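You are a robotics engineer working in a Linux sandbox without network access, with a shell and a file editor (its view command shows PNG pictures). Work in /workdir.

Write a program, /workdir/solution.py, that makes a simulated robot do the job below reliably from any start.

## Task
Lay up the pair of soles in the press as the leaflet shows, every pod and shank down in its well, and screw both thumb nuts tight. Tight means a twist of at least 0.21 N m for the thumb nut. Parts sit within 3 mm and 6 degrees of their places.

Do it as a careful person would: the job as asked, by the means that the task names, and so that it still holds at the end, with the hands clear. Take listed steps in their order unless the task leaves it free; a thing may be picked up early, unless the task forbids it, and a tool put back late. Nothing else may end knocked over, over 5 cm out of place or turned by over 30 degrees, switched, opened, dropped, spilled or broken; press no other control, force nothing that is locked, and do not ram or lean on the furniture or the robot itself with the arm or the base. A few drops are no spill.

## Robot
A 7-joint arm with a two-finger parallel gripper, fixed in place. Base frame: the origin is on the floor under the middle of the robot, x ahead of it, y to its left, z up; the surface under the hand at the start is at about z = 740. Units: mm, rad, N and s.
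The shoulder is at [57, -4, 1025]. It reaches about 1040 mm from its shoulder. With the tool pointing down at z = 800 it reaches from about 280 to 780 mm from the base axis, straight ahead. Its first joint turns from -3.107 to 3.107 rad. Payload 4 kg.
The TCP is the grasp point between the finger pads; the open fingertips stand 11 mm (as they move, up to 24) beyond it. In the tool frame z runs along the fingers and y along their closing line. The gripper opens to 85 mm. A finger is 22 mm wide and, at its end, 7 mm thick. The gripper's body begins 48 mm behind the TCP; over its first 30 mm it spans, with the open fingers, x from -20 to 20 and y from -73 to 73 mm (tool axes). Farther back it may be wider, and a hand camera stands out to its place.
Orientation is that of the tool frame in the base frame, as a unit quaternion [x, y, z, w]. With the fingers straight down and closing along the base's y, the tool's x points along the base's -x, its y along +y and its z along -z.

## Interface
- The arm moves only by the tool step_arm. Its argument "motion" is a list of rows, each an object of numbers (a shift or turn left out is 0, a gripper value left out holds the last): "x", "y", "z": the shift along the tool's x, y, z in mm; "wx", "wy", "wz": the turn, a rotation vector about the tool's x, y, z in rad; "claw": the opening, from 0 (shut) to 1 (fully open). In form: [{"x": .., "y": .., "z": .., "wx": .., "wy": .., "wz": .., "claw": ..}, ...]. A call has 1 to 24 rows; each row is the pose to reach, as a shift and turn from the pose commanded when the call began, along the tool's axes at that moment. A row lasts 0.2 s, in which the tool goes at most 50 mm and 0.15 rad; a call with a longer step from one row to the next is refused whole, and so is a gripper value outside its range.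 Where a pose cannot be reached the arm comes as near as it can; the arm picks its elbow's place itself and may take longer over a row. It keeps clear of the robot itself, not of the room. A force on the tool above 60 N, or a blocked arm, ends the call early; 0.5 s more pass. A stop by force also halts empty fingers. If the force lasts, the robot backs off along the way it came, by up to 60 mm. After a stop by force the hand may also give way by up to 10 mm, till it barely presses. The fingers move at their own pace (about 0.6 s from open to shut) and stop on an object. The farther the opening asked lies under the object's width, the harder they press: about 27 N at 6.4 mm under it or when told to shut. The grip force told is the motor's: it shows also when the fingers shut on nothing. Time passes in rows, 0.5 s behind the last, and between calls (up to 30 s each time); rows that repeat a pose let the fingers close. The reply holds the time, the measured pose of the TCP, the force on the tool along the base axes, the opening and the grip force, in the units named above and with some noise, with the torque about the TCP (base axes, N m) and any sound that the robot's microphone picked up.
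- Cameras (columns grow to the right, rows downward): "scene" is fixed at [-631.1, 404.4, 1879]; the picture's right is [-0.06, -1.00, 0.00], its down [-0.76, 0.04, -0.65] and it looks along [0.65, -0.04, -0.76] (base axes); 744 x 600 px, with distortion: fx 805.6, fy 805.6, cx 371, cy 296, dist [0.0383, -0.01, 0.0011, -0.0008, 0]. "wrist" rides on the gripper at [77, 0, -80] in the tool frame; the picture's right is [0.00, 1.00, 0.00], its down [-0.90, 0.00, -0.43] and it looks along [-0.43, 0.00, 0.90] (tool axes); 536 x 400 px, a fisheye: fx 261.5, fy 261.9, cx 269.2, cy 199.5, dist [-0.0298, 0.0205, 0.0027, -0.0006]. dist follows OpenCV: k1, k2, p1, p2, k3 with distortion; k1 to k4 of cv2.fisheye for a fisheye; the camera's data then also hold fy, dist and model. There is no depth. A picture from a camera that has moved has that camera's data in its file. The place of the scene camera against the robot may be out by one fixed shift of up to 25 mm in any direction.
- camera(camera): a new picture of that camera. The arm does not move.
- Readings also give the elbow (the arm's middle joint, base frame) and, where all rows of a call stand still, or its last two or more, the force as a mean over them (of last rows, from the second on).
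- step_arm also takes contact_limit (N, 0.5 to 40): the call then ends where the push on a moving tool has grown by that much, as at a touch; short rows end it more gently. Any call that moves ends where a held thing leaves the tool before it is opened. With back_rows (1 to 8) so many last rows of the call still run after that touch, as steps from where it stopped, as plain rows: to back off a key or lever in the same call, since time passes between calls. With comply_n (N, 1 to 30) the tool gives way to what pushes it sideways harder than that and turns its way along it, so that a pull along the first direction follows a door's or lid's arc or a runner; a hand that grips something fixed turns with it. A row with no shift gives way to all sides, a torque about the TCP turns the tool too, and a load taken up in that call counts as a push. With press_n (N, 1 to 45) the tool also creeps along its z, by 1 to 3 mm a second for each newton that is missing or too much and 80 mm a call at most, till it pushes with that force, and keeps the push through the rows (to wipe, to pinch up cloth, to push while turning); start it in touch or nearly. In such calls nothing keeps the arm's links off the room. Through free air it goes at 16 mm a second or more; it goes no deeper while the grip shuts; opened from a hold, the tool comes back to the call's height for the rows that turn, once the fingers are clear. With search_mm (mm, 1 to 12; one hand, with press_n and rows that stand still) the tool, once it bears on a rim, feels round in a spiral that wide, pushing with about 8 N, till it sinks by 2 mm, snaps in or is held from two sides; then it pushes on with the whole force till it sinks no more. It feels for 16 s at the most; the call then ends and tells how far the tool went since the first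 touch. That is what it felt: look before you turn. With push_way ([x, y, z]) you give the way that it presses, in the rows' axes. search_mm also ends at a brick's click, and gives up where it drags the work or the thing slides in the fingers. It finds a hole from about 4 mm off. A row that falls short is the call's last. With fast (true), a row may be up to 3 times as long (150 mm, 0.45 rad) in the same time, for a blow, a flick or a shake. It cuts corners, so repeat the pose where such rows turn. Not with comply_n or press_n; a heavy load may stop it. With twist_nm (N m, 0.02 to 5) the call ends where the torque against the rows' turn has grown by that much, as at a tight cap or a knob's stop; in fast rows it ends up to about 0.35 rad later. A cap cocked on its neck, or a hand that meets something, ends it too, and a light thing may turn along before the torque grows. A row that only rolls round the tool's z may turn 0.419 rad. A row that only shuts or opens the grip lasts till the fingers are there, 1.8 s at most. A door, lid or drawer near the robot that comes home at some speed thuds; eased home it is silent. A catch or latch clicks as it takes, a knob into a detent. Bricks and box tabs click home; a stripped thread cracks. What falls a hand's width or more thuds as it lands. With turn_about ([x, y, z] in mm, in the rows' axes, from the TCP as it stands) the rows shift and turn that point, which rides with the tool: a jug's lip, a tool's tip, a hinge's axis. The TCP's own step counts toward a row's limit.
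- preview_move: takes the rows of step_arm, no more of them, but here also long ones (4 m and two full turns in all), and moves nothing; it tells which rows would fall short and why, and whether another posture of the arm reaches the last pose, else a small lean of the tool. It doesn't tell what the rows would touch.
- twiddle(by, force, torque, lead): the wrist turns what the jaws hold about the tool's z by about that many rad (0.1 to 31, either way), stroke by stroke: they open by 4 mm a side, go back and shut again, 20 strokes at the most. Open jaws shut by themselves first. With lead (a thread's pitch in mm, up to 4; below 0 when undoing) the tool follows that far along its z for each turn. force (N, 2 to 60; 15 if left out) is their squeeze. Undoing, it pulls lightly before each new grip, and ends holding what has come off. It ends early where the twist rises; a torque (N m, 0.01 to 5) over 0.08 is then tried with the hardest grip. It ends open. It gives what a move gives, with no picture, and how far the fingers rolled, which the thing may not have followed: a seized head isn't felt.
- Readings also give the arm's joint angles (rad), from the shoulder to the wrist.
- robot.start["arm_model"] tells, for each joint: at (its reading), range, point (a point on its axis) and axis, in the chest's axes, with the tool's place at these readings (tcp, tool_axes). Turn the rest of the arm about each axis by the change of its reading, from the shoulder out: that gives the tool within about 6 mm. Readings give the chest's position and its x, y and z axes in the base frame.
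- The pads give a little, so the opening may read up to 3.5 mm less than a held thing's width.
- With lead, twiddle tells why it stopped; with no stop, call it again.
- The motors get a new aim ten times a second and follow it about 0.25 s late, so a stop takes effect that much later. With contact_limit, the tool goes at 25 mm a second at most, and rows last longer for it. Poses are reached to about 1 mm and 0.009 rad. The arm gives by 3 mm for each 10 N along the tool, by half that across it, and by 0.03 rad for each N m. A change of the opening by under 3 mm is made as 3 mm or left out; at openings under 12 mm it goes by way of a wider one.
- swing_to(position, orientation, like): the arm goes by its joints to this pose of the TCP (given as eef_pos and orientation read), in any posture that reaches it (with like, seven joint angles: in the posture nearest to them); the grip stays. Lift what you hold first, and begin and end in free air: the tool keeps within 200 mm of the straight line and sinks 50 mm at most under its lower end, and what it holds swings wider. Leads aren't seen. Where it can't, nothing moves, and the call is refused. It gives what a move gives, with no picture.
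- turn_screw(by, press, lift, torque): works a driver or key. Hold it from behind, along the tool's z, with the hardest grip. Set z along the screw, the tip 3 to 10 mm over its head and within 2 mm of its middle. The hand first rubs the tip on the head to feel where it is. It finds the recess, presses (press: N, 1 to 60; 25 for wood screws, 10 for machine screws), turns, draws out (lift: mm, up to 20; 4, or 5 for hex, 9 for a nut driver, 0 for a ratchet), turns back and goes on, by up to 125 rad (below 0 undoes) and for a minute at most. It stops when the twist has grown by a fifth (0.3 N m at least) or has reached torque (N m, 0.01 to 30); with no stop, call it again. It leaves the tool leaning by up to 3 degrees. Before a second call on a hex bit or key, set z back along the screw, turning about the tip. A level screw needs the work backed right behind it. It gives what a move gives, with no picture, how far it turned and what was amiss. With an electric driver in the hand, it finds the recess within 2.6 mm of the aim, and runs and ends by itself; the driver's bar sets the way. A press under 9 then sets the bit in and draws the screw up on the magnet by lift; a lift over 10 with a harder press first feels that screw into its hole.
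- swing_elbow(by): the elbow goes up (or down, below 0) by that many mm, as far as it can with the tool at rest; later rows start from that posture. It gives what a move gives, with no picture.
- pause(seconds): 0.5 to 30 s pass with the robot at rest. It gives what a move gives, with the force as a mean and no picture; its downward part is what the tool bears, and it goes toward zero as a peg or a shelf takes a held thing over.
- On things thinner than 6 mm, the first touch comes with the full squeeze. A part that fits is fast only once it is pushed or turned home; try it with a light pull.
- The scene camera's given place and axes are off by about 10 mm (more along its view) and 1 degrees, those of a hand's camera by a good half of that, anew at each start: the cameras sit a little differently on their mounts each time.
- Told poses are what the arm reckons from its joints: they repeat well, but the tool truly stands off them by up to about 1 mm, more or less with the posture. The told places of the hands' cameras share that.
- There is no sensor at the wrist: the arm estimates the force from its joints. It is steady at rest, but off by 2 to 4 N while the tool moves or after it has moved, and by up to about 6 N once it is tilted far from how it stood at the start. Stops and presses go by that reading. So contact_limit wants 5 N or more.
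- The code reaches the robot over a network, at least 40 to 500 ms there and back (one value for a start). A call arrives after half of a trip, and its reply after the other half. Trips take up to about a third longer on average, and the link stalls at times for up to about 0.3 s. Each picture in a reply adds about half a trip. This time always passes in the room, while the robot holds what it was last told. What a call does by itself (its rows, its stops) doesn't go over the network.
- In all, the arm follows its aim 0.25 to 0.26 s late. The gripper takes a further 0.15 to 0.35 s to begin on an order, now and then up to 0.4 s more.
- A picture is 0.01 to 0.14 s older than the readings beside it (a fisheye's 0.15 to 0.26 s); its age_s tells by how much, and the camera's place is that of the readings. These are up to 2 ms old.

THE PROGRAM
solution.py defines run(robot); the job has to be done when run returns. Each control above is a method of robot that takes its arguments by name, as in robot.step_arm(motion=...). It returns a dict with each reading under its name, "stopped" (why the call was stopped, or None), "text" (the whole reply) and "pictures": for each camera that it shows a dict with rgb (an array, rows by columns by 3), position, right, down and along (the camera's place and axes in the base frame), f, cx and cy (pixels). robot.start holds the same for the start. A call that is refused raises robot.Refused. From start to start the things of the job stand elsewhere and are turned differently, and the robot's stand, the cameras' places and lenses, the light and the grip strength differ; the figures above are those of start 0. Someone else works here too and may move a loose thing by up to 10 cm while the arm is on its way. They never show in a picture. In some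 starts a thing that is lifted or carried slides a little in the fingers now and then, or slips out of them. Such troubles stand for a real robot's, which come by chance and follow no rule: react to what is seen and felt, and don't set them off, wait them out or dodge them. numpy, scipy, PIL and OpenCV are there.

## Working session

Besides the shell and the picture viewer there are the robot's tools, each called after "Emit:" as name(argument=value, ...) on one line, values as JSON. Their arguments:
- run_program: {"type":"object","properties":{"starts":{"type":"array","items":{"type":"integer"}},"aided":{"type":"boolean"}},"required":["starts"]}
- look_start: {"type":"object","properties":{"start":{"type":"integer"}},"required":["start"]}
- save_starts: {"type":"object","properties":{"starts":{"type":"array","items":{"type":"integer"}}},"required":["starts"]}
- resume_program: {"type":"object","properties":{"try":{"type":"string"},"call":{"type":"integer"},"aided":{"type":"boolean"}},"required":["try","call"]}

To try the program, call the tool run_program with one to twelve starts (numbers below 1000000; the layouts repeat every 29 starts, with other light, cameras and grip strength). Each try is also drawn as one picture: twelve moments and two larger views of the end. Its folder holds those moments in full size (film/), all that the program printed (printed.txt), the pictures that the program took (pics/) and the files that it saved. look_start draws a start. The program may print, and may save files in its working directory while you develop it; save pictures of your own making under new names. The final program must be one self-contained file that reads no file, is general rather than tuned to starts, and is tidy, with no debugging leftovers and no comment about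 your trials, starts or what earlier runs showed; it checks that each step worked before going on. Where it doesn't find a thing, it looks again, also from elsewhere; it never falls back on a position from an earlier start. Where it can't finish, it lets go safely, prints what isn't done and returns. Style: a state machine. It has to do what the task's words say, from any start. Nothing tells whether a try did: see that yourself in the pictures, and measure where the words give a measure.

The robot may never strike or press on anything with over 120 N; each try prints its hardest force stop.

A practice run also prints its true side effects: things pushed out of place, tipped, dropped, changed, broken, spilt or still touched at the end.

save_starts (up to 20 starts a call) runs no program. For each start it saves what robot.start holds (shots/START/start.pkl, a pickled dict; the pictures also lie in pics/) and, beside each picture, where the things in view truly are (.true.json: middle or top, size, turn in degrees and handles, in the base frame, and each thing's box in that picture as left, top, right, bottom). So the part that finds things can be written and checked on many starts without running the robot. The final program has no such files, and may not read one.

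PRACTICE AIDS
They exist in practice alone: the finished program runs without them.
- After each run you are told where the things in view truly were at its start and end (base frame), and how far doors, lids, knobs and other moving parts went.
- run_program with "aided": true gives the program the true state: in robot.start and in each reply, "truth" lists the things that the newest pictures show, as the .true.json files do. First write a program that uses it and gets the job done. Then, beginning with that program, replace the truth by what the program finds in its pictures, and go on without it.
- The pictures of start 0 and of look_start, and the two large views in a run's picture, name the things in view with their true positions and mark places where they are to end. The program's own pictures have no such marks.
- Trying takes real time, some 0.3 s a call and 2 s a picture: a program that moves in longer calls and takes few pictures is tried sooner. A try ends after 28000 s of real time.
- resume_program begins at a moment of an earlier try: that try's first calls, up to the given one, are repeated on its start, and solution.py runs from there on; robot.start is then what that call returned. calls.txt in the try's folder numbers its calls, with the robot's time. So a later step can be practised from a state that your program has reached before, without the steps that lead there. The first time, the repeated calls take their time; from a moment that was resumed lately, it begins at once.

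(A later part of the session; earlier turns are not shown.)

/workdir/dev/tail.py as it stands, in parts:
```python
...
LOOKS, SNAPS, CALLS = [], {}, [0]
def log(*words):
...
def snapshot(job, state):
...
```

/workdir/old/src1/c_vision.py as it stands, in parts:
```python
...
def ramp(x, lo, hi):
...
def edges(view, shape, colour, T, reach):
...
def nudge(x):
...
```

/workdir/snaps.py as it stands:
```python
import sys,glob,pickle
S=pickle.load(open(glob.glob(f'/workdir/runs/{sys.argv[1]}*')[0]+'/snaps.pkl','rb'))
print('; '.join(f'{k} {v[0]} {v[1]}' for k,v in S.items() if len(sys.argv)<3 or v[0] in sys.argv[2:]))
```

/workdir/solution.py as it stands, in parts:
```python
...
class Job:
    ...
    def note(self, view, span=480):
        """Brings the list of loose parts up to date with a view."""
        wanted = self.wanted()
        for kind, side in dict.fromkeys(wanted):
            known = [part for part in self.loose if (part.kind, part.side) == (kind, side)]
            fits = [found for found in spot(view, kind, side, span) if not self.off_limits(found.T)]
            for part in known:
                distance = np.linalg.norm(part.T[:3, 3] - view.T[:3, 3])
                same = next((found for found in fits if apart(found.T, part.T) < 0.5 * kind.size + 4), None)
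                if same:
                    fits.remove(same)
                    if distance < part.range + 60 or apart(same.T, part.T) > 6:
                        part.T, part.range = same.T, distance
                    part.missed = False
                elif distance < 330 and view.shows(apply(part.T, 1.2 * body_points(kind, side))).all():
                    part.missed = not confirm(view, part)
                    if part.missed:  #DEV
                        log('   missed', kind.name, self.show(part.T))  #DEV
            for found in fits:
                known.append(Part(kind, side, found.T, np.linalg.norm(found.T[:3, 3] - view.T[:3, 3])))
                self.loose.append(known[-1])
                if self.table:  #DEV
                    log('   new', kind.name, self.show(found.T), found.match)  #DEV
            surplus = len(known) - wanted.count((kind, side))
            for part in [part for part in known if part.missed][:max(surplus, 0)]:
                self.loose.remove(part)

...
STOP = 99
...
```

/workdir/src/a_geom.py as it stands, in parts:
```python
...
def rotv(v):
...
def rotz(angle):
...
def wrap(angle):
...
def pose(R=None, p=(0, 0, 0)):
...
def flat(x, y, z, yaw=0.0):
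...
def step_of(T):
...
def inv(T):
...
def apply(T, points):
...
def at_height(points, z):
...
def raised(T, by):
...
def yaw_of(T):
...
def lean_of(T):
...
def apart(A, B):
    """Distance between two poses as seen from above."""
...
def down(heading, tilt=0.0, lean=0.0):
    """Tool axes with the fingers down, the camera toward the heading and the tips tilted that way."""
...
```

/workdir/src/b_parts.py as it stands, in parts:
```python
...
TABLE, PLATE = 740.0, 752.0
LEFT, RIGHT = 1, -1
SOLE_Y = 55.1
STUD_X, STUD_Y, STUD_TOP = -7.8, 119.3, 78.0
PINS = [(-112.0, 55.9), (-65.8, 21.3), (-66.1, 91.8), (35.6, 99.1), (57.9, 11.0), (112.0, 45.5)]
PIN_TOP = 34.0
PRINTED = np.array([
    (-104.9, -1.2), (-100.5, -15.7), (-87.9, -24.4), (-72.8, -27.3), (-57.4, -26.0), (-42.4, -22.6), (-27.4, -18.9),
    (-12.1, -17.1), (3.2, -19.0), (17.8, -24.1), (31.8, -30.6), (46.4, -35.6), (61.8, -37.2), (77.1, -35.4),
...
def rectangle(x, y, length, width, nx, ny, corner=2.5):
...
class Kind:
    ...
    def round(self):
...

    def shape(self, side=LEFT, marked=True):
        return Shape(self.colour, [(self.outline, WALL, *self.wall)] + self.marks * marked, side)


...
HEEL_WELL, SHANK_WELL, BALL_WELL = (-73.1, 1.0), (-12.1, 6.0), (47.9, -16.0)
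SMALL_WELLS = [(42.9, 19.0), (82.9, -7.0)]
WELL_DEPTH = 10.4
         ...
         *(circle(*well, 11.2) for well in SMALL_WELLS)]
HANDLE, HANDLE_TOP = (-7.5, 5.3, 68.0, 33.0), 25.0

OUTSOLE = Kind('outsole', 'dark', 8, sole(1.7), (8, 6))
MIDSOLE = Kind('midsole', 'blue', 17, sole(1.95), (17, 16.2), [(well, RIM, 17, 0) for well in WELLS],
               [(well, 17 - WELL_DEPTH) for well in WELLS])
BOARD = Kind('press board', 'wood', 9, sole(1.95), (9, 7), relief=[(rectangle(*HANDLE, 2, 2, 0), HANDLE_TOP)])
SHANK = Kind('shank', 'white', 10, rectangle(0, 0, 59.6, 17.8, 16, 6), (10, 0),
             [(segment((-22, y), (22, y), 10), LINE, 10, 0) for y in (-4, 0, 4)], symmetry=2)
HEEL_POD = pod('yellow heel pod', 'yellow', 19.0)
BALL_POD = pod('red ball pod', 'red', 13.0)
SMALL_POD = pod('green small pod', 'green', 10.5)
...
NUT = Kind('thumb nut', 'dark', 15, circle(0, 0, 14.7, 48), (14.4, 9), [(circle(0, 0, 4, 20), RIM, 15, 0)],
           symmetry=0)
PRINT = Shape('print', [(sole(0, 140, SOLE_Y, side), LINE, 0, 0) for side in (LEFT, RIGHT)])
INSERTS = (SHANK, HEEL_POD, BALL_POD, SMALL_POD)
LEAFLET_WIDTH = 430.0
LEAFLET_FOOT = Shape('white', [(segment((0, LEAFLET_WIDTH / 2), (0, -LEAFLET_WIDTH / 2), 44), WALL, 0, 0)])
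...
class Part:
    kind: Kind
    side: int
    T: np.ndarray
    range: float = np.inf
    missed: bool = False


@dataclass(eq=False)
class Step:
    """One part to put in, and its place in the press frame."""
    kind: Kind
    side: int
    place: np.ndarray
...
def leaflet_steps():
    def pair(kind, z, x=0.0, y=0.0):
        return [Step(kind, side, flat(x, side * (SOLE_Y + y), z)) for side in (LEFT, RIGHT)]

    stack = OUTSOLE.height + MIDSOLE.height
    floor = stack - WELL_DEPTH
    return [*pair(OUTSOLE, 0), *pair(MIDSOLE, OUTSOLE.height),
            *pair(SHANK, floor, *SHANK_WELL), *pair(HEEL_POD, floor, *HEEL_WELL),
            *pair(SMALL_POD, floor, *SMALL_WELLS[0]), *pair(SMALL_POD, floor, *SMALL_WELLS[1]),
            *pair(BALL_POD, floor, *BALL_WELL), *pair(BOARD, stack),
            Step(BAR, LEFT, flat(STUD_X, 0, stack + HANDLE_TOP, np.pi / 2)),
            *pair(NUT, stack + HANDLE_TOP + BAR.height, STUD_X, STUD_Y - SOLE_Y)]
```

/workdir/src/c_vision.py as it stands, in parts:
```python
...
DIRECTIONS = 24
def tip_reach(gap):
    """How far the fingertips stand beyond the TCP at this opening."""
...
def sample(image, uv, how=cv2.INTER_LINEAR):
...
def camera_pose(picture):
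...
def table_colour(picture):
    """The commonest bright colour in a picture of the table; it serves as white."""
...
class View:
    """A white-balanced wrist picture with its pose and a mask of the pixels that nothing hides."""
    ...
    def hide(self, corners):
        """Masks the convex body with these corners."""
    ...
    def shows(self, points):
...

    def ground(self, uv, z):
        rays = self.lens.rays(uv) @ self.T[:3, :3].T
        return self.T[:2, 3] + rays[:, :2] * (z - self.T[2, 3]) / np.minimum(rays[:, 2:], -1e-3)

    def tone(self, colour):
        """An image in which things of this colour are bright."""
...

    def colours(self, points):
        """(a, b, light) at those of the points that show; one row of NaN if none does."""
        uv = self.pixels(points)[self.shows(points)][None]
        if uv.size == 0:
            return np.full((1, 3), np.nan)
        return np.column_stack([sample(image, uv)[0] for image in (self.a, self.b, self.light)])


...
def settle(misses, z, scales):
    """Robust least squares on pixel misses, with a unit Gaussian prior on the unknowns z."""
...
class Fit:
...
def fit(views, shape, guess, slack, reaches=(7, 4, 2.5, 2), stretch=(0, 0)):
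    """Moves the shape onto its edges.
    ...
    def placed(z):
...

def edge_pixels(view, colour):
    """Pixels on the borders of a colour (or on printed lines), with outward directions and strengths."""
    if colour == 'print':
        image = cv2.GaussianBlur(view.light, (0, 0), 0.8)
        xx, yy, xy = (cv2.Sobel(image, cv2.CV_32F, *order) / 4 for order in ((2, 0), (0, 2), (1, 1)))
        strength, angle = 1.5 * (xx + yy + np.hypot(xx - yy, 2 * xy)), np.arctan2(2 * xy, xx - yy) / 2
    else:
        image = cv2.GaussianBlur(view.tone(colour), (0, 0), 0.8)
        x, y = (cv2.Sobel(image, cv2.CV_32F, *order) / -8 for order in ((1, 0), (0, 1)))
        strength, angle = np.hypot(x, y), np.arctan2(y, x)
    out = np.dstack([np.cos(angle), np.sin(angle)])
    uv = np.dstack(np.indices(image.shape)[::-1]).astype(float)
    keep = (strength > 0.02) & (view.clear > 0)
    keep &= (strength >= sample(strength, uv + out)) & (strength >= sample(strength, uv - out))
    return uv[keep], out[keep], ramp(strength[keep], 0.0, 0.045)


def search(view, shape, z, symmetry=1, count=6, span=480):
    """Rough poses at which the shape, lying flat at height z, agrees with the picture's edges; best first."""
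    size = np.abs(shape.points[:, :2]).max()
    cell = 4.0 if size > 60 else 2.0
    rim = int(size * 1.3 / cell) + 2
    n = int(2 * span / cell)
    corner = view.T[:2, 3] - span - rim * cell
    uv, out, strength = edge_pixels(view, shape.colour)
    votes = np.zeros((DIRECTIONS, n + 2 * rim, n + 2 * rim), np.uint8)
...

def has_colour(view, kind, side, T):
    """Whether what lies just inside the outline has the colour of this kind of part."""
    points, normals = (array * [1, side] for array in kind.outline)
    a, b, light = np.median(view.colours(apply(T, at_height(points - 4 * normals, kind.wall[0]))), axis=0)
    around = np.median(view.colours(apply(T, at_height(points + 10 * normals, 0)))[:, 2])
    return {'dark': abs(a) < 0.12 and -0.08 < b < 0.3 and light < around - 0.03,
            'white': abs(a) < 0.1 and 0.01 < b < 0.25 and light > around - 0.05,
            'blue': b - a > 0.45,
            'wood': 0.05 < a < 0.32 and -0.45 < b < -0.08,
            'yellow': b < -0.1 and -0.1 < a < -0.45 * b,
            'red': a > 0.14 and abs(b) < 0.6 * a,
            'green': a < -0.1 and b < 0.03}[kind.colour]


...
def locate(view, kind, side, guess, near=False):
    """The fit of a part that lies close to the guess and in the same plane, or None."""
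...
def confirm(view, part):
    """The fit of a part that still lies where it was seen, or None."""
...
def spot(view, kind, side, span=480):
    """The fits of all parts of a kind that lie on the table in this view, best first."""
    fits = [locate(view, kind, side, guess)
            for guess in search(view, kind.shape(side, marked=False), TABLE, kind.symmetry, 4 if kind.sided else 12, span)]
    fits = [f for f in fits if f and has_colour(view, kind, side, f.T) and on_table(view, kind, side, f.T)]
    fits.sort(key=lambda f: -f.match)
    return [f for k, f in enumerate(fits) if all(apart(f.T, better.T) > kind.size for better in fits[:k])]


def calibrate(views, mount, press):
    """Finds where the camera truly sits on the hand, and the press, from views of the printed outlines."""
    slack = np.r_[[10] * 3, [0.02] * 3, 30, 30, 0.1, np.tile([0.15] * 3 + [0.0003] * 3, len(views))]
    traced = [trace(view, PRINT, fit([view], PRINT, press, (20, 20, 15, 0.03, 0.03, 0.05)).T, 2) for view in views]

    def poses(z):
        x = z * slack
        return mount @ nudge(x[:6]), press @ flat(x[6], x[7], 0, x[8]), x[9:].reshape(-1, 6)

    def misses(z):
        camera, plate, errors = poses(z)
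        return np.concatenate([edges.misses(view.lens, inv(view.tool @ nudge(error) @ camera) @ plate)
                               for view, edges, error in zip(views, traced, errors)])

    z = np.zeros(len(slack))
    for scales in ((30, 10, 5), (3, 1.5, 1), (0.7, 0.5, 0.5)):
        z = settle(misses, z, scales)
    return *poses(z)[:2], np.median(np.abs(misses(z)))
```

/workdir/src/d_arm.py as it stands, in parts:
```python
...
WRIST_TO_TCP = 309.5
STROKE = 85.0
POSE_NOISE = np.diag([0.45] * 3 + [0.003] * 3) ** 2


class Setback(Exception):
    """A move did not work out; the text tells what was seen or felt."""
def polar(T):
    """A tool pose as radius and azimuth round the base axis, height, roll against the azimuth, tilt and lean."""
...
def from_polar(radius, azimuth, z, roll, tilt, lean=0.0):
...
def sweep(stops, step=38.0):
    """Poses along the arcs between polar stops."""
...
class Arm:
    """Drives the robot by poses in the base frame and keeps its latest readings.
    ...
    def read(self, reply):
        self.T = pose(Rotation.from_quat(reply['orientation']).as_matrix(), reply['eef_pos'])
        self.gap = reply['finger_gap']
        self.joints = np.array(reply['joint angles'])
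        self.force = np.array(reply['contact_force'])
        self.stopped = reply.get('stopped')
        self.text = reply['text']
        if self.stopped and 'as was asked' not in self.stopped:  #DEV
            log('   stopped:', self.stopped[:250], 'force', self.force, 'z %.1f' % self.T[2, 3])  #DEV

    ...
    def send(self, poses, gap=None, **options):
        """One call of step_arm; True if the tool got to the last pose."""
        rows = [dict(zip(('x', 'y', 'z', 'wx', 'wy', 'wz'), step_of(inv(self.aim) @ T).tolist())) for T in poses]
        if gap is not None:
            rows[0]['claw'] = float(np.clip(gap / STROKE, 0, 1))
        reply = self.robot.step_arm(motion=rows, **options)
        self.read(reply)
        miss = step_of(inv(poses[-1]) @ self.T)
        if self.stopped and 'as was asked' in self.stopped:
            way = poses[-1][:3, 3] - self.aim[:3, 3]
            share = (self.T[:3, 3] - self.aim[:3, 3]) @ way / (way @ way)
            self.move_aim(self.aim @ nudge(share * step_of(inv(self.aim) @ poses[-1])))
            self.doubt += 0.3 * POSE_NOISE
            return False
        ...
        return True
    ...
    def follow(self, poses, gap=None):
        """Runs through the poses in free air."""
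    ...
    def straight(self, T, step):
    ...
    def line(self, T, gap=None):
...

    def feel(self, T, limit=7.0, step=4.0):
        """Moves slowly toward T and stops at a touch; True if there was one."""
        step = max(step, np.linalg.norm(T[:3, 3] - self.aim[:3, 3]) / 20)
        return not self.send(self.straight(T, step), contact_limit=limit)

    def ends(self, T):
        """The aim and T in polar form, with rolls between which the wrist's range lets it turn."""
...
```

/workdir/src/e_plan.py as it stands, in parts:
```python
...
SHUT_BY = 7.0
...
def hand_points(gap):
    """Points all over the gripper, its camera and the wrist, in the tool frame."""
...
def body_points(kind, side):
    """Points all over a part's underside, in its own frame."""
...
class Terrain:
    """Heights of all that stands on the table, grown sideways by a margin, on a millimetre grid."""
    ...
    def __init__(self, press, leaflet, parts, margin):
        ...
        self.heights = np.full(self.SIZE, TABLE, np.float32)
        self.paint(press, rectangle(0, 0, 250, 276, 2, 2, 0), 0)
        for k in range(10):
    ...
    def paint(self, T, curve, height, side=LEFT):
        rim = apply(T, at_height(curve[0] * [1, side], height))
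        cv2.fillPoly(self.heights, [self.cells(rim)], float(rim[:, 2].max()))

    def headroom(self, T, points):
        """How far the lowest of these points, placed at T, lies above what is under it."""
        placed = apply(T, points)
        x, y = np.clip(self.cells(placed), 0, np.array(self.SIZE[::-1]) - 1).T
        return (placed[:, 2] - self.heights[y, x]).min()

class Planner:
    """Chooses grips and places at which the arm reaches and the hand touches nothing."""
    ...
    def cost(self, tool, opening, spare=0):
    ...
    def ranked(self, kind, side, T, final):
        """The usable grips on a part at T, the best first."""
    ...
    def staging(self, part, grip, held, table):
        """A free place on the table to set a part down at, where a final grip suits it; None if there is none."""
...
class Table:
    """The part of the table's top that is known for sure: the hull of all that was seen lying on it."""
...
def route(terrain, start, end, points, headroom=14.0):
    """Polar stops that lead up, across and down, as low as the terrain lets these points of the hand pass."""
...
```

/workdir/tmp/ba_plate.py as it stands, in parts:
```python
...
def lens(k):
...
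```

View /workdir/tmp/a.png

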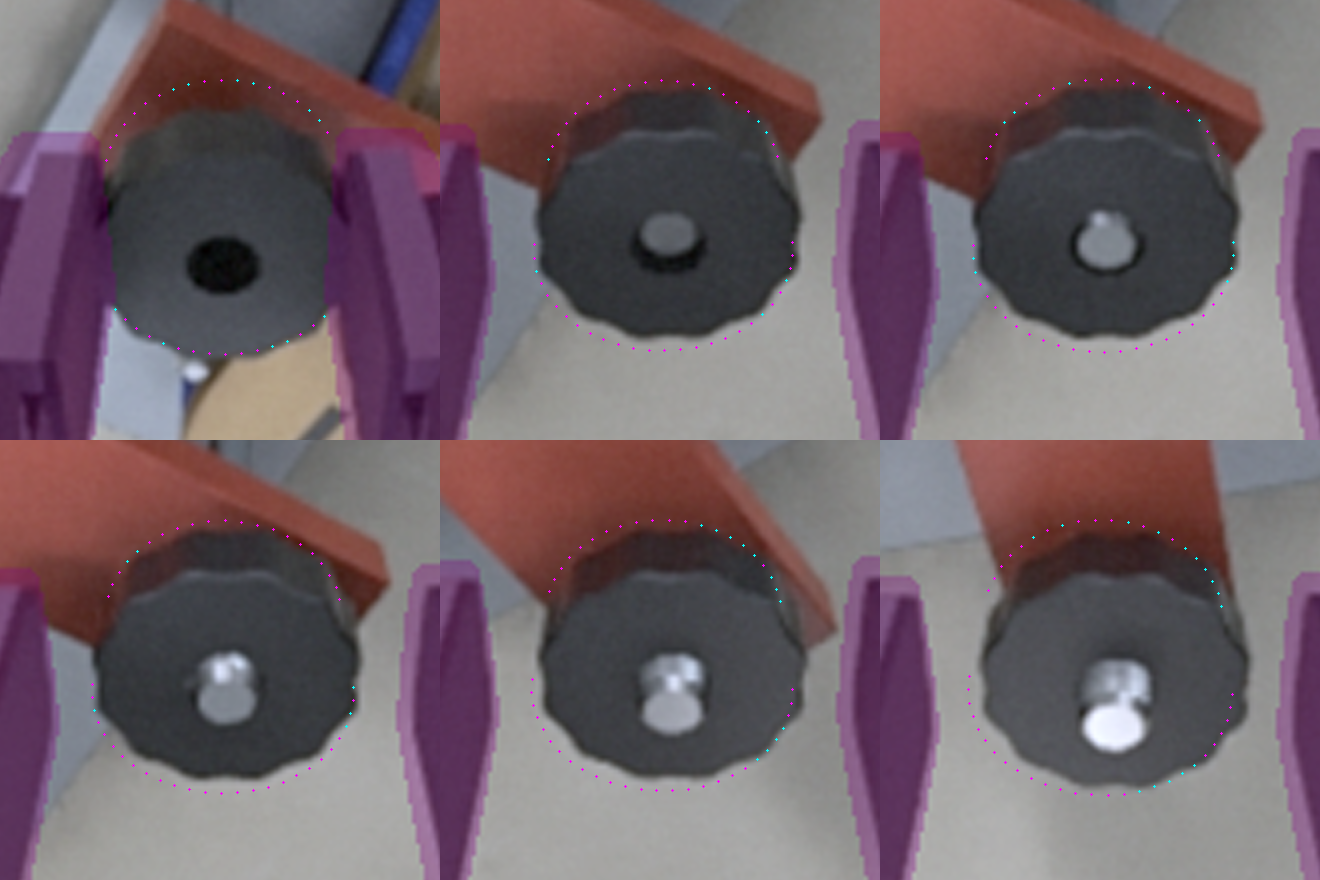

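```bash
cd /workdir; cp -r src old/src_1227_0010
python - <<'E'
s=open('src/b_parts.py').read()
s=s.replace("""            *pair(SHANK, floor, *SHANK_WELL), *pair(HEEL_POD, floor, *HEEL_WELL),
            *pair(SMALL_POD, floor, *SMALL_WELLS[0]), *pair(SMALL_POD, floor, *SMALL_WELLS[1]),
            *pair(BALL_POD, floor, *BALL_WELL), *pair(BOARD, stack),
""","""            *pair(SHANK, floor, *SHANK_WELL), *pair(HEEL_POD, floor, *HEEL_WELL), *pair(BALL_POD, floor, *BALL_WELL),
            *pair(SMALL_POD, floor, *SMALL_WELLS[0]), *pair(SMALL_POD, floor, *SMALL_WELLS[1]), *pair(BOARD, stack),
""")
s=s.replace("PIN_TOP = 34.0\n","PIN_TOP = 34.0\nPITCH, THREAD = 1.25, 7.5\n")
open('src/b_parts.py','w').write(s)

s=open('src/c_vision.py').read()
a=s.index('def search('); b=s.index('def has_colour')
s=s[:a]+'''def search(view, shape, plane, symmetry=1, count=6, span=480):
    """(score, pose) of where the shape, lying in the plane near its origin, agrees with the picture's edges."""
    size = np.abs(shape.points[:, :2]).max()
    cell = 4.0 if size > 60 else 2.0
    rim = int(size * 1.3 / cell) + 2
    n = int(2 * span / cell)
    corner = -span - rim * cell
    uv, out, strength = view.edge_pixels(shape.colour)
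    votes = np.zeros((DIRECTIONS, n + 2 * rim, n + 2 * rim), np.uint8)
    top, foot = shape.points[0, 2], shape.points[0, 2] - shape.drop[0]
    on_top = view.ground(uv, plane, top)
    normals = (view.ground(uv + out[:, ::-1] * [0.5, -0.5], plane, top) - on_top)[:, ::-1] * [1, -1]
    facing = (((inv(plane) @ view.T)[:2, 3] - on_top) * normals).sum(1) > 0
    cells = ((view.ground(uv, plane, np.where(facing, foot, top)[:, None]) - corner) / cell).round().astype(int)
    bins = (np.arctan2(normals[:, 1], normals[:, 0]) / (2 * np.pi) * DIRECTIONS).round().astype(int)
    inside = ((cells >= 0) & (cells < n + 2 * rim)).all(1)
    for turn in (0, DIRECTIONS // 2) if shape.colour == 'print' else (0,):
        np.maximum.at(votes, ((bins[inside] + turn) % DIRECTIONS, *cells[inside].T), strength[inside])
    votes = np.maximum(votes, maximum_filter(votes, 3, mode='wrap') // 5 * 4)
    grid = np.dstack([*np.indices(votes.shape[1:]) * cell + corner, np.full(votes.shape[1:], top)])
    votes[:, ~view.shows(apply(plane, grid))] = 35
    chosen = np.flatnonzero(shape.sort == shape.sort[0])
    chosen = chosen[::max(1, len(chosen) // 44)]
    best, best_yaw = np.zeros((n, n), np.uint16), np.zeros((n, n))
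    for yaw in np.arange(0, 2 * np.pi / symmetry, 1.4 * cell / size) if symmetry else [0.0]:
        offsets = (shape.points[chosen] @ rotz(yaw).T / cell).round().astype(int) + rim
        ways = (np.arctan2(shape.normals[chosen, 1], shape.normals[chosen, 0]) + yaw) / (2 * np.pi) * DIRECTIONS
        total = np.zeros((n, n), np.uint16)
        for (i, j, _), way in zip(offsets, ways.round().astype(int) % DIRECTIONS):
            total += votes[way, i:i + n, j:j + n]
        best_yaw[total > best] = yaw
        np.maximum(best, total, out=best)
    guesses = []
    while len(guesses) < count and best.max() > 50 * len(chosen):
        i, j = np.unravel_index(best.argmax(), best.shape)
        guesses.append((int(best.max()), plane @ flat(i * cell - span, j * cell - span, 0, best_yaw[i, j])))
        best[max(i - 5, 0):i + 6, max(j - 5, 0):j + 7] = 0
    return guesses


'''+s[b:]
a=s.index('def edge_pixels('); b=s.index('def search(')
s=s[:a]+s[b:]
s=s.replace('''    def ground(self, uv, z):
        rays = self.lens.rays(uv) @ self.T[:3, :3].T
        return self.T[:2, 3] + rays[:, :2] * (z - self.T[2, 3]) / np.minimum(rays[:, 2:], -1e-3)
''','''    def below(self, z):
        return flat(*self.T[:2, 3], z)

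    def ground(self, uv, plane, height):
        """Where the rays of these pixels meet a height above the plane, in its frame."""
        T = inv(plane) @ self.T
        rays = self.lens.rays(uv) @ T[:3, :3].T
        return T[:2, 3] + rays[:, :2] * (height - T[2, 3]) / np.minimum(rays[:, 2:], -1e-3)
''')
s=s.replace('''    def colours(self, points):''','''    def edge_pixels(self, colour):
        """Pixels on the borders of a colour (or on printed lines), with outward directions and strengths up to 100."""
        if colour == 'print':
            image = cv2.GaussianBlur(self.light, (0, 0), 0.8)
            xx, yy, xy = (cv2.Sobel(image, cv2.CV_32F, *order) / 4 for order in ((2, 0), (0, 2), (1, 1)))
            strength, angle = 1.5 * (xx + yy + np.hypot(xx - yy, 2 * xy)), np.arctan2(2 * xy, xx - yy) / 2
        else:
            image = cv2.GaussianBlur(self.tone(colour), (0, 0), 0.8)
            x, y = (cv2.Sobel(image, cv2.CV_32F, *order) / -8 for order in ((1, 0), (0, 1)))
            strength, angle = np.hypot(x, y), np.arctan2(y, x)
        out = np.dstack([np.cos(angle), np.sin(angle)])
        uv = np.dstack(np.indices(image.shape)[::-1]).astype(float)
        keep = (strength > 0.02) & (self.clear > 0)
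        keep &= (strength >= sample(strength, uv + out)) & (strength >= sample(strength, uv - out))
        return uv[keep], out[keep], (100 * ramp(strength[keep], 0.0, 0.045)).astype(np.uint8)

    def colours(self, points):''')
s=s.replace('''    fits = [locate(view, kind, side, guess)
            for guess in search(view, kind.shape(side, marked=False), TABLE, kind.symmetry, 4 if kind.sided else 12, span)]
''','''    guesses = search(view, kind.shape(side, marked=False), view.below(TABLE), kind.symmetry, 4 if kind.sided else 12, span)
    fits = [locate(view, kind, side, guess) for _, guess in guesses]
''')
s=s.replace('''def calibrate(''','''def spot_astray(views, kind, side, x, y):
    """The fits of parts of a kind that lie near (x, y) at any height and slant, best first."""
    shape = kind.shape(side, marked=False)
    slants = [rotv([tilt * np.cos(way), tilt * np.sin(way), 0])
              for tilt, count in ((0, 1), (0.28, 6), (0.56, 10), (0.85, 12)) for way in np.arange(count) * 2 * np.pi / count]
    guesses = [guess for z in np.arange(TABLE + 10, PLATE + STUD_TOP, 24) for R in slants
               for guess in search(views[0], shape, pose(R, (x, y, z)), kind.symmetry, 2 if kind.size > 60 else 5, 110)]
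    slack = (15, 15, 15, 0.2, 0.2, 0.2 * (not kind.round))
    fits = []
    for _, guess in sorted(guesses, key=lambda guess: -guess[0])[:60]:
        found = fit(views, shape, fit(views[:1], shape, guess, slack, (7, 4)).T, slack, (12, 9, 6, 4, 2.5, 2))
        if found.seen > 0.5 and found.match > 0.6 and any(has_colour(view, kind, side, found.T) for view in views):
            fits.append(found)
    return sorted(fits, key=lambda found: -found.match)


def calibrate(''')
open('src/c_vision.py','w').write(s)

s=open('src/d_arm.py').read()
s=s.replace('''    def feel(self, T, limit=7.0, step=4.0):
        """Moves slowly toward T and stops at a touch; True if there was one."""
        step = max(step, np.linalg.norm(T[:3, 3] - self.aim[:3, 3]) / 20)
        return not self.send(self.straight(T, step), contact_limit=limit)
''','''    def rise(self, by):
        self.line(raised(self.aim, by))

    def feel(self, T, limit=7.0, step=4.0):
        """Moves slowly toward T and stops at a touch; True if there was one."""
        step = max(step, np.linalg.norm(T[:3, 3] - self.aim[:3, 3]) / 20)
        there = self.send(self.straight(T, step), contact_limit=limit)
        if self.stopped and TOUCHED not in self.stopped:
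            raise Setback(self.stopped)
        return not there

    def feel_round(self, radius):
        """Presses down lightly in a spiral until what is held sinks in."""
        way = (self.aim[:3, :3].T @ [0, 0, -1.0]).tolist()
        self.settle(self.robot.step_arm(motion=[{}, {}], press_n=8, search_mm=radius, push_way=way))

    def twiddle(self, by, torque):
        """Screws on what lies between the jaws; returns the angle turned and whether the torque was reached."""
        reply = self.robot.twiddle(by=by, lead=PITCH, torque=torque)
        self.settle(reply)
        log('   twiddle', by, torque, reply['fingers rolled'], reply['strokes'], reply.get('heard'), self.gap)  #DEV
        if self.stopped and 'twist' not in self.stopped:
            raise Setback(self.stopped)
        return reply['fingers rolled'], bool(self.stopped)
''')
s=s.replace("if self.stopped and 'as was asked' in self.stopped:","if self.stopped and TOUCHED in self.stopped:")
s=s.replace("STROKE = 85.0\n","STROKE = 85.0\nTOUCHED = 'as was asked'\n")
open('src/d_arm.py','w').write(s)

s=open('src/e_plan.py').read()
s=s.replace('''        rim = apply(T, at_height(curve[0] * [1, side], height))
        cv2.fillPoly(self.heights, [self.cells(rim)], float(rim[:, 2].max()))
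''','''        rim = apply(T, at_height(curve[0] * [1, side], height))
        cells = self.cells(rim)
        corner = cells.min(0)
        inside = cv2.fillPoly(np.zeros(np.ptp(cells, axis=0)[::-1] + 1, np.uint8), [cells - corner], 1)
        x, y = np.clip(np.argwhere(inside.T) + corner, 0, np.array(self.SIZE[::-1]) - 1).T
        plane = np.linalg.lstsq(np.c_[cells, np.ones(len(cells))], rim[:, 2], rcond=None)[0]
        self.heights[y, x] = np.minimum(plane[0] * x + plane[1] * y + plane[2], rim[:, 2].max())
''')
open('src/e_plan.py','w').write(s)
E
cat > src/f_job.py <<'E'
# ---------------------------------------------------------------- the job

PATIENCE = 9
SNUG, TIGHT = 0.06, 0.35
STATIONS = [[(-60, -340), (-240, -340), (-250, 0), (-240, 340), (-60, 340)],
            [(-170, 500), (-200, 170), (-200, -170), (-170, -500)],
            [(40, -480), (20, -220), (20, 220), (40, 480)]]


class Job:
    """The state machine: each state is a method that returns the next one, or raises a Setback."""

    def __init__(self, robot):
        self.robot = robot
        self.arm = Arm(robot)
        self.told_mount = inv(self.arm.T) @ camera_pose(robot.start['pictures']['wrist'])
        self.mount = self.told_mount
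        self.white = np.ones(3)
        self.press = self.leaflet = self.table = None
        self.todo = leaflet_steps()
        self.loose, self.placed, self.setbacks = [], [], []
        self.part = self.grip = self.held = self.stretch = self.turn = None
        self.attempts = 0
        self.nut_holds, self.slack_nuts = {}, [LEFT, RIGHT]

    def work(self, state=None):
        state = state or self.find_press
        while state:
            snapshot(self, state)  #DEV
            try:
                state = state()
            except (Setback, self.robot.Refused) as setback:
                log('!! setback in', state.__name__, str(setback)[:150])  #DEV
                self.setbacks.append(str(setback))
                state = self.recover if len(self.setbacks) < PATIENCE else self.give_up

    # seeing

    def look(self, balance=False):
        picture = self.robot.camera(camera='wrist')['pictures']['wrist']
        if balance:
            self.white = table_colour(picture)
        view = View(picture, camera_pose(picture) @ inv(self.told_mount), self.mount, self.arm.gap, self.white)
        LOOKS.append((self.arm.gap, view.tool))  #DEV
        return view

    def off_limits(self, T):
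        """Whether no part can lie on the table there: under the press or the leaflet, or far out of reach."""
        x, y, _ = apply(inv(self.leaflet), T[:3, 3])
        under_press = (np.abs(apply(inv(self.press), T[:3, 3])[:2]) < (122, 133)).all()
        return under_press or (x > 0 and abs(y) < LEAFLET_WIDTH / 2 + 0.3 * x) or polar(T)[0] > 1050

    def wanted(self):
        return [(step.kind, step.side if step.kind.sided else LEFT) for step in self.todo]

    def missing(self):
        wanted, seen = self.wanted(), [(part.kind, part.side) for part in self.loose if not part.missed]
        return [entry for entry in wanted if seen.count(entry) < wanted.count(entry)]

    def note(self, view, span=480):
        """Brings the list of loose parts up to date with a view."""
        wanted = self.wanted()
        for kind, side in dict.fromkeys(wanted):
            known = [part for part in self.loose if (part.kind, part.side) == (kind, side)]
            fits = [found for found in spot(view, kind, side, span) if not self.off_limits(found.T)]
            for part in known:
                distance = np.linalg.norm(part.T[:3, 3] - view.T[:3, 3])
                same = next((found for found in fits if apart(found.T, part.T) < 0.5 * kind.size + 4), None)
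                if same:
                    fits.remove(same)
                if same and (part.missed or not part.astray):
                    if distance < part.range + 60 or apart(same.T, part.T) > 6:
                        part.T, part.range = same.T, distance
                    part.missed = False
                elif distance < 330 and view.shows(apply(part.T, 1.2 * body_points(kind, side))).all():
                    part.missed = not confirm(view, part)
                    if part.missed:  #DEV
                        log('   missed', kind.name, self.show(part.T))  #DEV
            for found in fits:
                known.append(Part(kind, side, found.T, np.linalg.norm(found.T[:3, 3] - view.T[:3, 3])))
                self.loose.append(known[-1])
                if self.table:  #DEV
                    log('   new', kind.name, self.show(found.T), found.match)  #DEV
            surplus = len(known) - wanted.count((kind, side))
            for part in [part for part in known if part.missed][:max(surplus, 0)]:
                self.loose.remove(part)

    def show(self, T):  #DEV
        T = inv(self.press) @ T  #DEV
        return np.r_[T[:3, 3], np.degrees(Rotation.from_matrix(T[:3, :3]).as_euler('xyz'))].round(1)  #DEV

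    def gauge_hold(self, view):
        """Measures how the part lies in the fingers, where it may have slid; False if it does not show."""
        kind = self.part.kind
        shape, guess = kind.shape(self.part.side), view.tool @ self.held
        found = fit([view], shape, guess, (3, 1, 0.4, 0.005, 0.03, 0.02 * (not kind.round)), stretch=self.stretch)
        if found.match < 0.8:
            slack = (8, 3, 2, 0.03, 0.1, 0.1 * (not kind.round))
            wider = fit([view], shape, guess, slack, (24, 16, 10, 7, 4, 2.5, 2), self.stretch)
            found = wider if wider.match > found.match + 0.1 else found
        change = step_of(inv(guess) @ found.T)  #DEV
        log('   in hand', change[:3], np.degrees(change[3:]), found.seen, found.match)  #DEV
        if found.match > 0.5:
            self.held = inv(view.tool) @ found.T
        return found.match > 0.5

    # places

    def midsole(self):
        return next(part for part in self.placed if part.kind is MIDSOLE and part.side == self.todo[0].side)

    def place(self):
        """Where the part of the current step is to end."""
        step = self.todo[0]
        if step.kind in INSERTS:
            return self.midsole().T @ inv(flat(0, step.side * SOLE_Y, OUTSOLE.height)) @ step.place
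        return self.press @ step.place

    def entry(self):
        """How far above its place the part first meets what guides it."""
        step = self.todo[0]
        return WELL_DEPTH if step.kind in INSERTS else (PIN_TOP if step.kind.sided else STUD_TOP) - step.place[2, 3]

    def tool_over(self, height):
        """The tool's pose that holds the part so high above its place."""
        return raised(self.place() @ self.turn, height) @ inv(self.held)

    def standing(self):
        """How high above its place the held part is."""
        return (self.arm.T @ self.held)[2, 3] - self.place()[2, 3]

    # moving

    def planner(self, without=None):
        return Planner(self.press, self.leaflet, [part for part in self.loose + self.placed if part is not without])

    def fly(self, T, gap=None):
        stops = self.arm.ends(T)
        if self.leaflet is not None:
            points = np.vstack([hand_points(round(opening)) for opening in (self.arm.gap, gap or self.arm.gap)])
            if self.held is not None:
                points = np.vstack([points, apply(self.held, body_points(self.part.kind, self.part.side))])
            stops = route(Terrain(self.press, self.leaflet, self.loose + self.placed, 14), *stops, points)
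        self.arm.follow(sweep(stops), gap)

    def overhead(self, x, y, z=1040, tilt=0.35):
        """A pose to look down from, over (x, y) in the press frame; it shifts a little after each setback."""
        count = len(self.setbacks)
        x, y = np.add((x, y), 30 * min(count, 1) * rotz(2.4 * count)[:2, 0])
        radius, *rest = polar(self.press @ pose(down(0, tilt), (x, y, z - PLATE)))
        return from_polar(np.clip(radius, 330, 650), *rest)

    def let_go(self):
        self.arm.grip(self.arm.gap + 8)
        self.held = None

    def choose(self, parts):
        """A part and a grip on it: one that suits the press if there is one, else one to bring it nearer with."""
        planner = self.planner()
        parts = sorted(parts, key=lambda part: (not part.astray, apart(part.T, self.place())))
        for part in parts:
            for grip in [] if part.astray else planner.ranked(part.kind, part.side, part.T, final=True):
                return part, grip
            others = self.planner(without=part)
            for grip in planner.ranked(part.kind, part.side, part.T, final=False)[:6]:
                if others.staging(part, grip, inv(grip.T), self.table) is not None:
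                    log('   stage with', polar(part.T @ grip.T)[3:], grip.width)  #DEV
                    return part, grip
        raise Setback('the hand cannot get at it')

    # states: getting to know the bench

    def find_press(self):
        for azimuth in np.radians([22, 50, -5, 80, -35]) + 0.07 * len(self.setbacks):
            self.fly(from_polar(500, azimuth, 1050, 0, 0.35))
            view = self.look(balance=True)
            for _, guess in search(view, PRINT, view.below(PLATE), count=3):
                found = fit([view], PRINT, guess, (20, 20, 15, 0.03, 0.03, 0.1))
                if found.match > 0.78 and found.seen > 0.7:
                    self.press = flat(*found.T[:2, 3], PLATE, yaw_of(found.T))
                    return self.gauge
        raise Setback('the press is not to be seen')

    def gauge(self):
        views, offsets = [], [np.zeros(6)]
        for x, y, z, heading, tilt in ((0, 40, 140, np.pi / 2, 0.1), (-25, 60, 115, 0, 0.2), (-70, 0, 170, 0, 0.3),
                                       (-25, -60, 115, 0, 0.2), (0, -40, 140, -np.pi / 2, 0.1)):
            self.fly(self.press @ pose(down(heading, tilt), (x, y, z)))
            views.append(self.look())
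            offsets.append(step_of(inv(self.arm.T) @ views[-1].tool))
        mount, press, miss = calibrate(views, self.mount, self.press)
        if miss > 0.5:
            raise Setback('the views of the press do not agree')
        self.press = press
        self.mount, self.told_mount = (nudge(np.mean(offsets, axis=0)) @ T for T in (mount, self.told_mount))
        log('press', self.press[:3, 3], np.degrees(yaw_of(self.press)), 'miss', miss, 'told', self.told_mount[:3, 3])  #DEV
        return self.find_leaflet

    def find_leaflet(self):
        for y in (0, -120, 120):
            self.fly(self.overhead(-40, y))
            view = self.look()
            for _, guess in search(view, LEAFLET_FOOT, view.below(TABLE), count=40):
                local = inv(self.press) @ guess
                if 128 < local[0, 3] < 280 and abs(local[1, 3]) < 300 and abs(yaw_of(local)) < 0.45:
                    self.leaflet = guess
                    log('leaflet', self.show(guess))  #DEV
                    np.savez('calib.npz', mount=self.mount, told=self.told_mount, press=self.press, white=self.white, leaflet=guess)  #DEV
                    self.note(view)
                    return self.survey
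        raise Setback('the leaflet is not to be seen')

    def survey(self):
        for stations in STATIONS:
            for x, y in stations:
                self.fly(self.overhead(x, y), STROKE)
                self.note(self.look())
                if self.table and not self.missing():
                    return self.seek
            if not self.missing():
                break
        if not self.table:
            self.table = Table(np.vstack([apply(self.press, at_height(PLATE_OUTLINE[0], 0)),
                                          *(apply(part.T, body_points(part.kind, part.side)) for part in self.loose)]))
        log('missing', [(kind.name, side) for kind, side in self.missing()], len(self.loose))  #DEV
        return self.seek

    # states: fetching a part

    def seek(self):
        if not self.todo:
            return self.tighten
        for _ in range(3):
            parts = [part for part in self.loose if (part.kind, part.side) == self.wanted()[0]]
            if all(part.missed for part in parts):
                self.part = parts[0] if parts else None
                raise Setback('the part is not to be seen')
            part, grip = self.part, self.grip = self.choose([part for part in parts if not part.missed])
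            log('==', str(self.todo[0]), self.show(part.T), 'r', polar(part.T)[0])  #DEV
            before = part.T
            self.fly(part.T @ grip.T @ flat(0, 0, -100), grip.opening)
            self.note(self.look(), 300)
            if (not part.missed and apart(before, part.T) < 15 and abs(wrap(yaw_of(inv(before) @ part.T))) % np.pi < 9
                    and self.planner().cost(part.T @ grip.T, grip.opening) < np.inf):
                return self.pick
        raise Setback('the part does not stay where it was seen')

    def pick(self):
        part, grip = self.part, self.grip
        self.arm.line(raised(part.T @ grip.T, 28))
        found = confirm(self.look(), part)
        if not found:
            raise Setback('the part is not under the hand')
        part.T = found.T
        tool = part.T @ grip.T
        if self.arm.feel(tool, 8, step=9) and self.arm.T[2, 3] - tool[2, 3] > 2.5:
            raise Setback('the fingers came down on something')
        self.arm.grip(grip.width - SHUT_BY)
        view = self.look()
        guess = part.T @ flat(0, 0, 0, yaw_of(inv(part.T) @ tool) * part.kind.round)
        slack = (5, 5, 0, 0, 0, 0.1 * (not part.kind.round), 0.02, 0.05)
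        found = fit([view], part.kind.shape(part.side), guess, slack, (12, 7, 4, 2.5, 2))
        log('   shut', self.arm.gap, 'moved', step_of(inv(guess) @ found.T)[[0, 1, 5]] * [1, 1, 57.3], found.seen, found.match, found.stretch * 100, 'J', self.arm.joints[[5, 6]])  #DEV
        if not self.gripping() or (grip.final and found.match < 0.4):
            raise Setback('the fingers did not shut on the part as planned')
        self.held, self.stretch = inv(view.tool) @ (found.T if found.match > 0.4 else guess), found.stretch
        self.loose.remove(part)
        return self.carry if grip.final else self.set_down

    def gripping(self):
        return abs(self.arm.gap - self.grip.width) < 4

    def set_down(self):
        part = self.part
        spot = self.planner().staging(part, self.grip, self.held, self.table)
        if spot is None:
            spot = part.T
        log('   set down at', self.show(spot))  #DEV
        self.fly(raised(spot, 25) @ inv(self.held))
        self.gauge_hold(self.look())
        self.arm.feel(raised(spot, -1.5) @ inv(self.held))
        self.let_go()
        part.T, part.range = spot, np.inf
        self.loose.append(part)
        self.arm.rise(35)
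        return self.seek

    # states: putting it into the press

    def carry(self):
        kind, planner = self.part.kind, self.planner()
        turns = [flat(0, 0, 0, turn) for turn in np.arange(0, 2 * np.pi, 2 * np.pi / (kind.symmetry or 24))]
        seated = raised(self.place(), WELL_DEPTH - 2 if kind in INSERTS else 1)
        costs = [planner.cost(seated @ turn @ inv(self.held), self.grip.width + 7) for turn in turns]
        self.turn, self.attempts = turns[int(np.argmin(costs))], 0
        log('   goal cost', min(costs), np.degrees(yaw_of(self.turn)))  #DEV
        if min(costs) == np.inf:
            raise Setback('the part lies badly in the fingers')
        self.fly(self.tool_over(self.entry() + 14))
        return self.align

    def align(self):
        part = self.part
        view = self.look()
        if not self.gauge_hold(view) and self.attempts:
            raise Setback('the part does not show in the fingers')
        if lean_of(self.tool_over(0) @ inv(self.turn @ self.grip.T) @ self.turn) > 0.12:
            raise Setback('the part has tipped in the fingers')
        if part.kind in INSERTS:
            view.hide(apply(view.tool @ self.held, [(x, y, z) for x, y in part.kind.outline[0] for z in (0, 10)]))
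            base = self.midsole()
            found = fit([view], MIDSOLE.shape(base.side), base.T, (2, 2, 0, 0, 0, 0.02), (4, 2.5, 2))
            log('   midsole', self.show(base.T)[[0, 1, 5]], self.show(found.T)[[0, 1, 5]], found.seen, found.match)  #DEV
            if found.match > 0.5:
                base.T = found.T
        self.arm.line(self.tool_over(self.entry() + 4))
        return self.seat

    def seat(self):
        kind = self.part.kind
        enough = WELL_DEPTH - 1.2 if kind in INSERTS else THREAD + 3 if kind is NUT else 2.5
        self.attempts += 1
        self.arm.feel(self.tool_over(THREAD - 2 if kind is NUT else -2))
        log('   seat', self.standing(), step_of(inv(self.place() @ self.turn) @ self.arm.T @ self.held) * [1, 1, 1, 57.3, 57.3, 57.3], self.arm.force)  #DEV
        if self.standing() > enough and (kind is NUT or self.attempts > 1):
            self.arm.feel_round(3)
            log('   felt round', step_of(inv(self.place() @ self.turn) @ self.arm.T @ self.held) * [1, 1, 1, 57.3, 57.3, 57.3])  #DEV
        if not self.gripping():
            raise Setback('the part left the fingers')
        if self.standing() > enough:
            self.arm.rise(self.entry() + 14 - self.standing())
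            if self.attempts > 2:
                raise Setback('the part does not go in')
            return self.align
        if kind is NUT:
            return self.run_down
        self.release()
        return self.tamp if kind in INSERTS else self.check

    def release(self):
        """Lets go in the press; until it is checked, the part counts as a loose one that lies there."""
        self.let_go()
        self.part.T = self.place() @ self.turn
        self.loose.append(self.part)

    def tamp(self):
        """Presses a pod or shank down with the shut fingers, and feels whether it is flush."""
        flush = raised(self.place(), WELL_DEPTH + tip_reach(0))
        flush[:3, :3] = down(yaw_of(self.arm.aim))
        self.arm.line(raised(self.arm.aim, 14))
        self.arm.line(raised(flush, 12), 0)
        self.arm.feel(raised(flush, -3), step=3)
        log('   tamp', self.arm.T[2, 3] - flush[2, 3])  #DEV
        if self.arm.T[2, 3] > flush[2, 3] + 1.8:
            raise Setback('the part stands proud of its well')
        return self.check

    def check(self):
        part, place = self.part, self.place() @ self.turn
        self.arm.line(raised(self.arm.aim, 60), 45 if part.kind in INSERTS else None)
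        shape = part.kind.shape(part.side)
        if part.kind in INSERTS:
            shape.drop[:] = 0
        found = fit([self.look()], shape, place, (3, 3, 0, 0, 0, 0.03 * (not part.kind.round)))
        log('   lies', step_of(inv(place) @ found.T)[[0, 1, 5]] * [1, 1, 57.3], found.seen, found.match)  #DEV
        if found.match < 0.55 or apart(found.T, place) > 2.8:
            raise Setback('the part does not show in its place')
        part.T = found.T if part.kind.sided else place
        return self.tick_off

    def tick_off(self):
        self.loose.remove(self.part)
        self.placed.append(self.part)
        self.todo.pop(0)
        self.setbacks.clear()
        self.part = None
        if len(self.placed) >= STOP:  #DEV
            return None  #DEV
        return self.seek

    # states: the nuts

    def run_down(self):
        """Screws a nut on until it is just short of the bar, which would otherwise be levered up."""
        side = self.todo[0].side
        self.nut_holds[side] = raised(self.arm.T, -self.standing())
        self.part.T, self.held = self.place(), None
        self.loose.append(self.part)
        left = 2 * np.pi * (THREAD - 0.7) / PITCH
        for _ in range(4):
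            turned, _ = self.arm.twiddle(min(left, 20), SNUG)
            left -= turned
            if left < 2:
                self.arm.rise(35)
                self.look()  #DEV
                return self.tick_off
        raise Setback('the nut does not run on its thread')

    def tighten(self):
        """Tightens the nuts by turns, until neither gives any more."""
        for side, torque in [(RIGHT, SNUG), (LEFT, TIGHT)] + [(RIGHT, TIGHT), (LEFT, TIGHT)] * 3:
            hold = self.nut_holds[side]
            self.fly(raised(hold, 35), 44)
            self.look()  #DEV
            if self.arm.feel(hold, 8, step=9) and self.arm.T[2, 3] > hold[2, 3] + 3:
                raise Setback('the fingers came down on a nut')
            turned, reached = self.arm.twiddle(12, torque)
            self.arm.rise(35)
            if turned > 0.5 or not reached:
                self.slack_nuts = [LEFT, RIGHT]
            if reached and torque == TIGHT and side in self.slack_nuts:
                self.slack_nuts.remove(side)
            if not self.slack_nuts:
                return self.finish
        raise Setback('the nuts do not come tight')

    # states: when something went wrong, and the end

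    def recover(self):
        part = self.part
        if self.table is None:
            return self.find_press if self.leaflet is None else self.survey
        if self.held is not None:
            if self.gripping():
                return self.set_down
            part.T, self.held = self.arm.T @ self.held, None
            log('   lost at', self.show(part.T), self.arm.gap)  #DEV
            part.T = flat(*part.T[:2, 3], TABLE, yaw_of(part.T))
            self.loose.append(part)
        if self.arm.gap > 3:
            self.let_go()
        self.arm.rise(max(TABLE + 190 - self.arm.T[2, 3], 5))
        if part is None:
            return self.survey if self.todo else self.tighten
        part.missed = True
        return self.hunt

    def hunt(self):
        """Looks for a part from three sides round where it was last, be it on the table or on other things."""
        part, views = self.part, []
        x, y, _ = apply(inv(self.press), part.T[:3, 3])
        for dx, dy in ((-50, 0), (-40, 100), (-40, -100)):
            self.fly(self.overhead(x + dx, y + dy, 950, 0.25), STROKE)
            views.append(self.look())
            self.note(views[-1])
            if not part.missed or part not in self.loose:
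                return self.seek
        others = [other for other in self.loose + self.placed if other.kind is part.kind and other is not part]
        for found in spot_astray(views, part.kind, part.side, *part.T[:2, 3]):
            if all(np.linalg.norm((found.T - other.T)[:3, 3]) > 8 for other in others):
                log('   astray at', self.show(found.T), found.seen, found.match)  #DEV
                part.T, part.missed = found.T, False
                return self.seek
        log('   not found')  #DEV
        return self.survey

    def finish(self):
        self.fly(self.overhead(-60, 0))
        self.look()  #DEV
        print('Done: the soles are laid up and both nuts are tight.')

    def give_up(self):
        undone = [str(step) for step in self.todo] + ['tightening the nuts']
        print(f'Stopped, as {self.setbacks[-1]}. Not done: {", ".join(undone)}.')


def run(robot):
    Job(robot).work()
E
python - <<'E'
s=open('/workdir/src/b_parts.py').read()
s=s.replace("""    missed: bool = False

""","""    missed: bool = False

    @property
    def astray(self):
        \"\"\"Whether it lies on something else than the table.\"\"\"
        return abs(self.T[2, 3] - TABLE) > 0.5 or lean_of(self.T) > 0.01

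""")
s=s.replace("HANDLE, HANDLE_TOP =","PLATE_OUTLINE = rectangle(0, 0, 250, 276, 2, 2, 0)\nHANDLE, HANDLE_TOP =")
open('/workdir/src/b_parts.py','w').write(s)
s=open('/workdir/src/e_plan.py').read()
s=s.replace("self.paint(press, rectangle(0, 0, 250, 276, 2, 2, 0), 0)","self.paint(press, PLATE_OUTLINE, 0)")
open('/workdir/src/e_plan.py','w').write(s)
s=open('/workdir/src/f_job.py').read()
s=s.replace("""            if (not part.missed and apart(before, part.T) < 15 and abs(wrap(yaw_of(inv(before) @ part.T))) % np.pi < 9
                    and self.planner().cost(part.T @ grip.T, grip.opening) < np.inf):
""","""            if (not part.missed and apart(before, part.T) < 15 and abs(yaw_of(inv(before) @ part.T)) < 0.2
                    and self.planner().cost(part.T @ grip.T, grip.opening) < np.inf):
""")
s=s.replace("""                        part.T, part.range = same.T, distance
""","""                        part.T, part.range = kind.nearest(same.T, part.T), distance
""")
s=s.replace("if lean_of(self.tool_over(0) @ inv(self.turn @ self.grip.T) @ self.turn) > 0.12:","if lean_of(self.grip.T @ self.held) > 0.12:")
open('/workdir/src/f_job.py','w').write(s)
s=open('/workdir/src/b_parts.py').read()
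s=s.replace("""    def shape(self, side=LEFT, marked=True):""","""    def turns(self):
        \"\"\"The turns that leave it looking the same.\"\"\"
        return [flat(0, 0, 0, angle) for angle in np.linspace(0, 2 * np.pi, self.symmetry or 24, endpoint=False)]

    def nearest(self, T, to):
        return min((T @ turn for turn in self.turns()), key=lambda turned: abs(yaw_of(inv(to) @ turned)))

    def shape(self, side=LEFT, marked=True):""")
open('/workdir/src/b_parts.py','w').write(s)
s=open('/workdir/src/f_job.py').read()
s=s.replace("""        turns = [flat(0, 0, 0, turn) for turn in np.arange(0, 2 * np.pi, 2 * np.pi / (kind.symmetry or 24))]
""","""        turns = kind.turns()
""")
open('/workdir/src/f_job.py','w').write(s)
E
python build.py; python tmp/t_spot.py runs/007_start0 | cut -c1-200; cat > dev/rep.py <<'E'
"""rep.py RUN : short report of the runs"""
import sys,glob,re
for d in sorted(glob.glob(f'/workdir/runs/{sys.argv[1]}*'),key=lambda d:int(d.split('start')[1])):
    L=open(d+'/log.txt').read().splitlines(); print('##',d.split('/')[-1],open(d+'/printed.txt').read().strip()[-110:].replace('\n',' '))
    step=''
    for l in L:
        if '==' in l: step=re.sub(r' *\[.*','',l.split('==')[1])
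        m=re.search(r'in hand \[(.*?)\] \[(.*?)\] (\S+) (\S+)',l)
        odd=m and (max(abs(float(x)) for x in m[1].split())>1 or max(abs(float(x)) for x in m[2].split())>1.5 or float(m[4])<0.6)
        if odd or re.search(r'!!|lost at|astray|not found|felt round|off by|missing \[\(',l) or ('stopped:' in l and 'twist' not in l and 'sank and' not in l): print(l[:int(sys.argv[2]) if len(sys.argv)>2 else 130],'<',step)
E
```

```text
0 shank 1 [([-107.0, -531.0], [1.0, 1.0, 1.0]), ([187.0, -204.0], [0.8]), ([-129.0, 423.0], [1.0, 1.0, 1.0])]
0 yellow heel pod 1 [([-194.0, -188.0], [0.81]), ([-209.0, 352.0], [1.0, 0.89, 0.94])]
0 red ball pod 1 [([-168.0, -380.0], [1.0, 1.0, 1.0]), ([-189.0, 235.0], [1.0])]
0 green small pod 1 [([-182.0, -294.0], [1.0, 1.0]), ([-164.0, -247.0], [1.0]), ([-187.0, 413.0], [1.0, 1.0, 1.0]), ([-205.0, 533.0], [1.0, 1.0])]
0 bar 1 [([-212.0, 13.0], [1.0])]
0 thumb nut 1 [([-113.0, -172.0], [1.0]), ([-168.0, 187.0], [0.94])]
7.406421899795532
```

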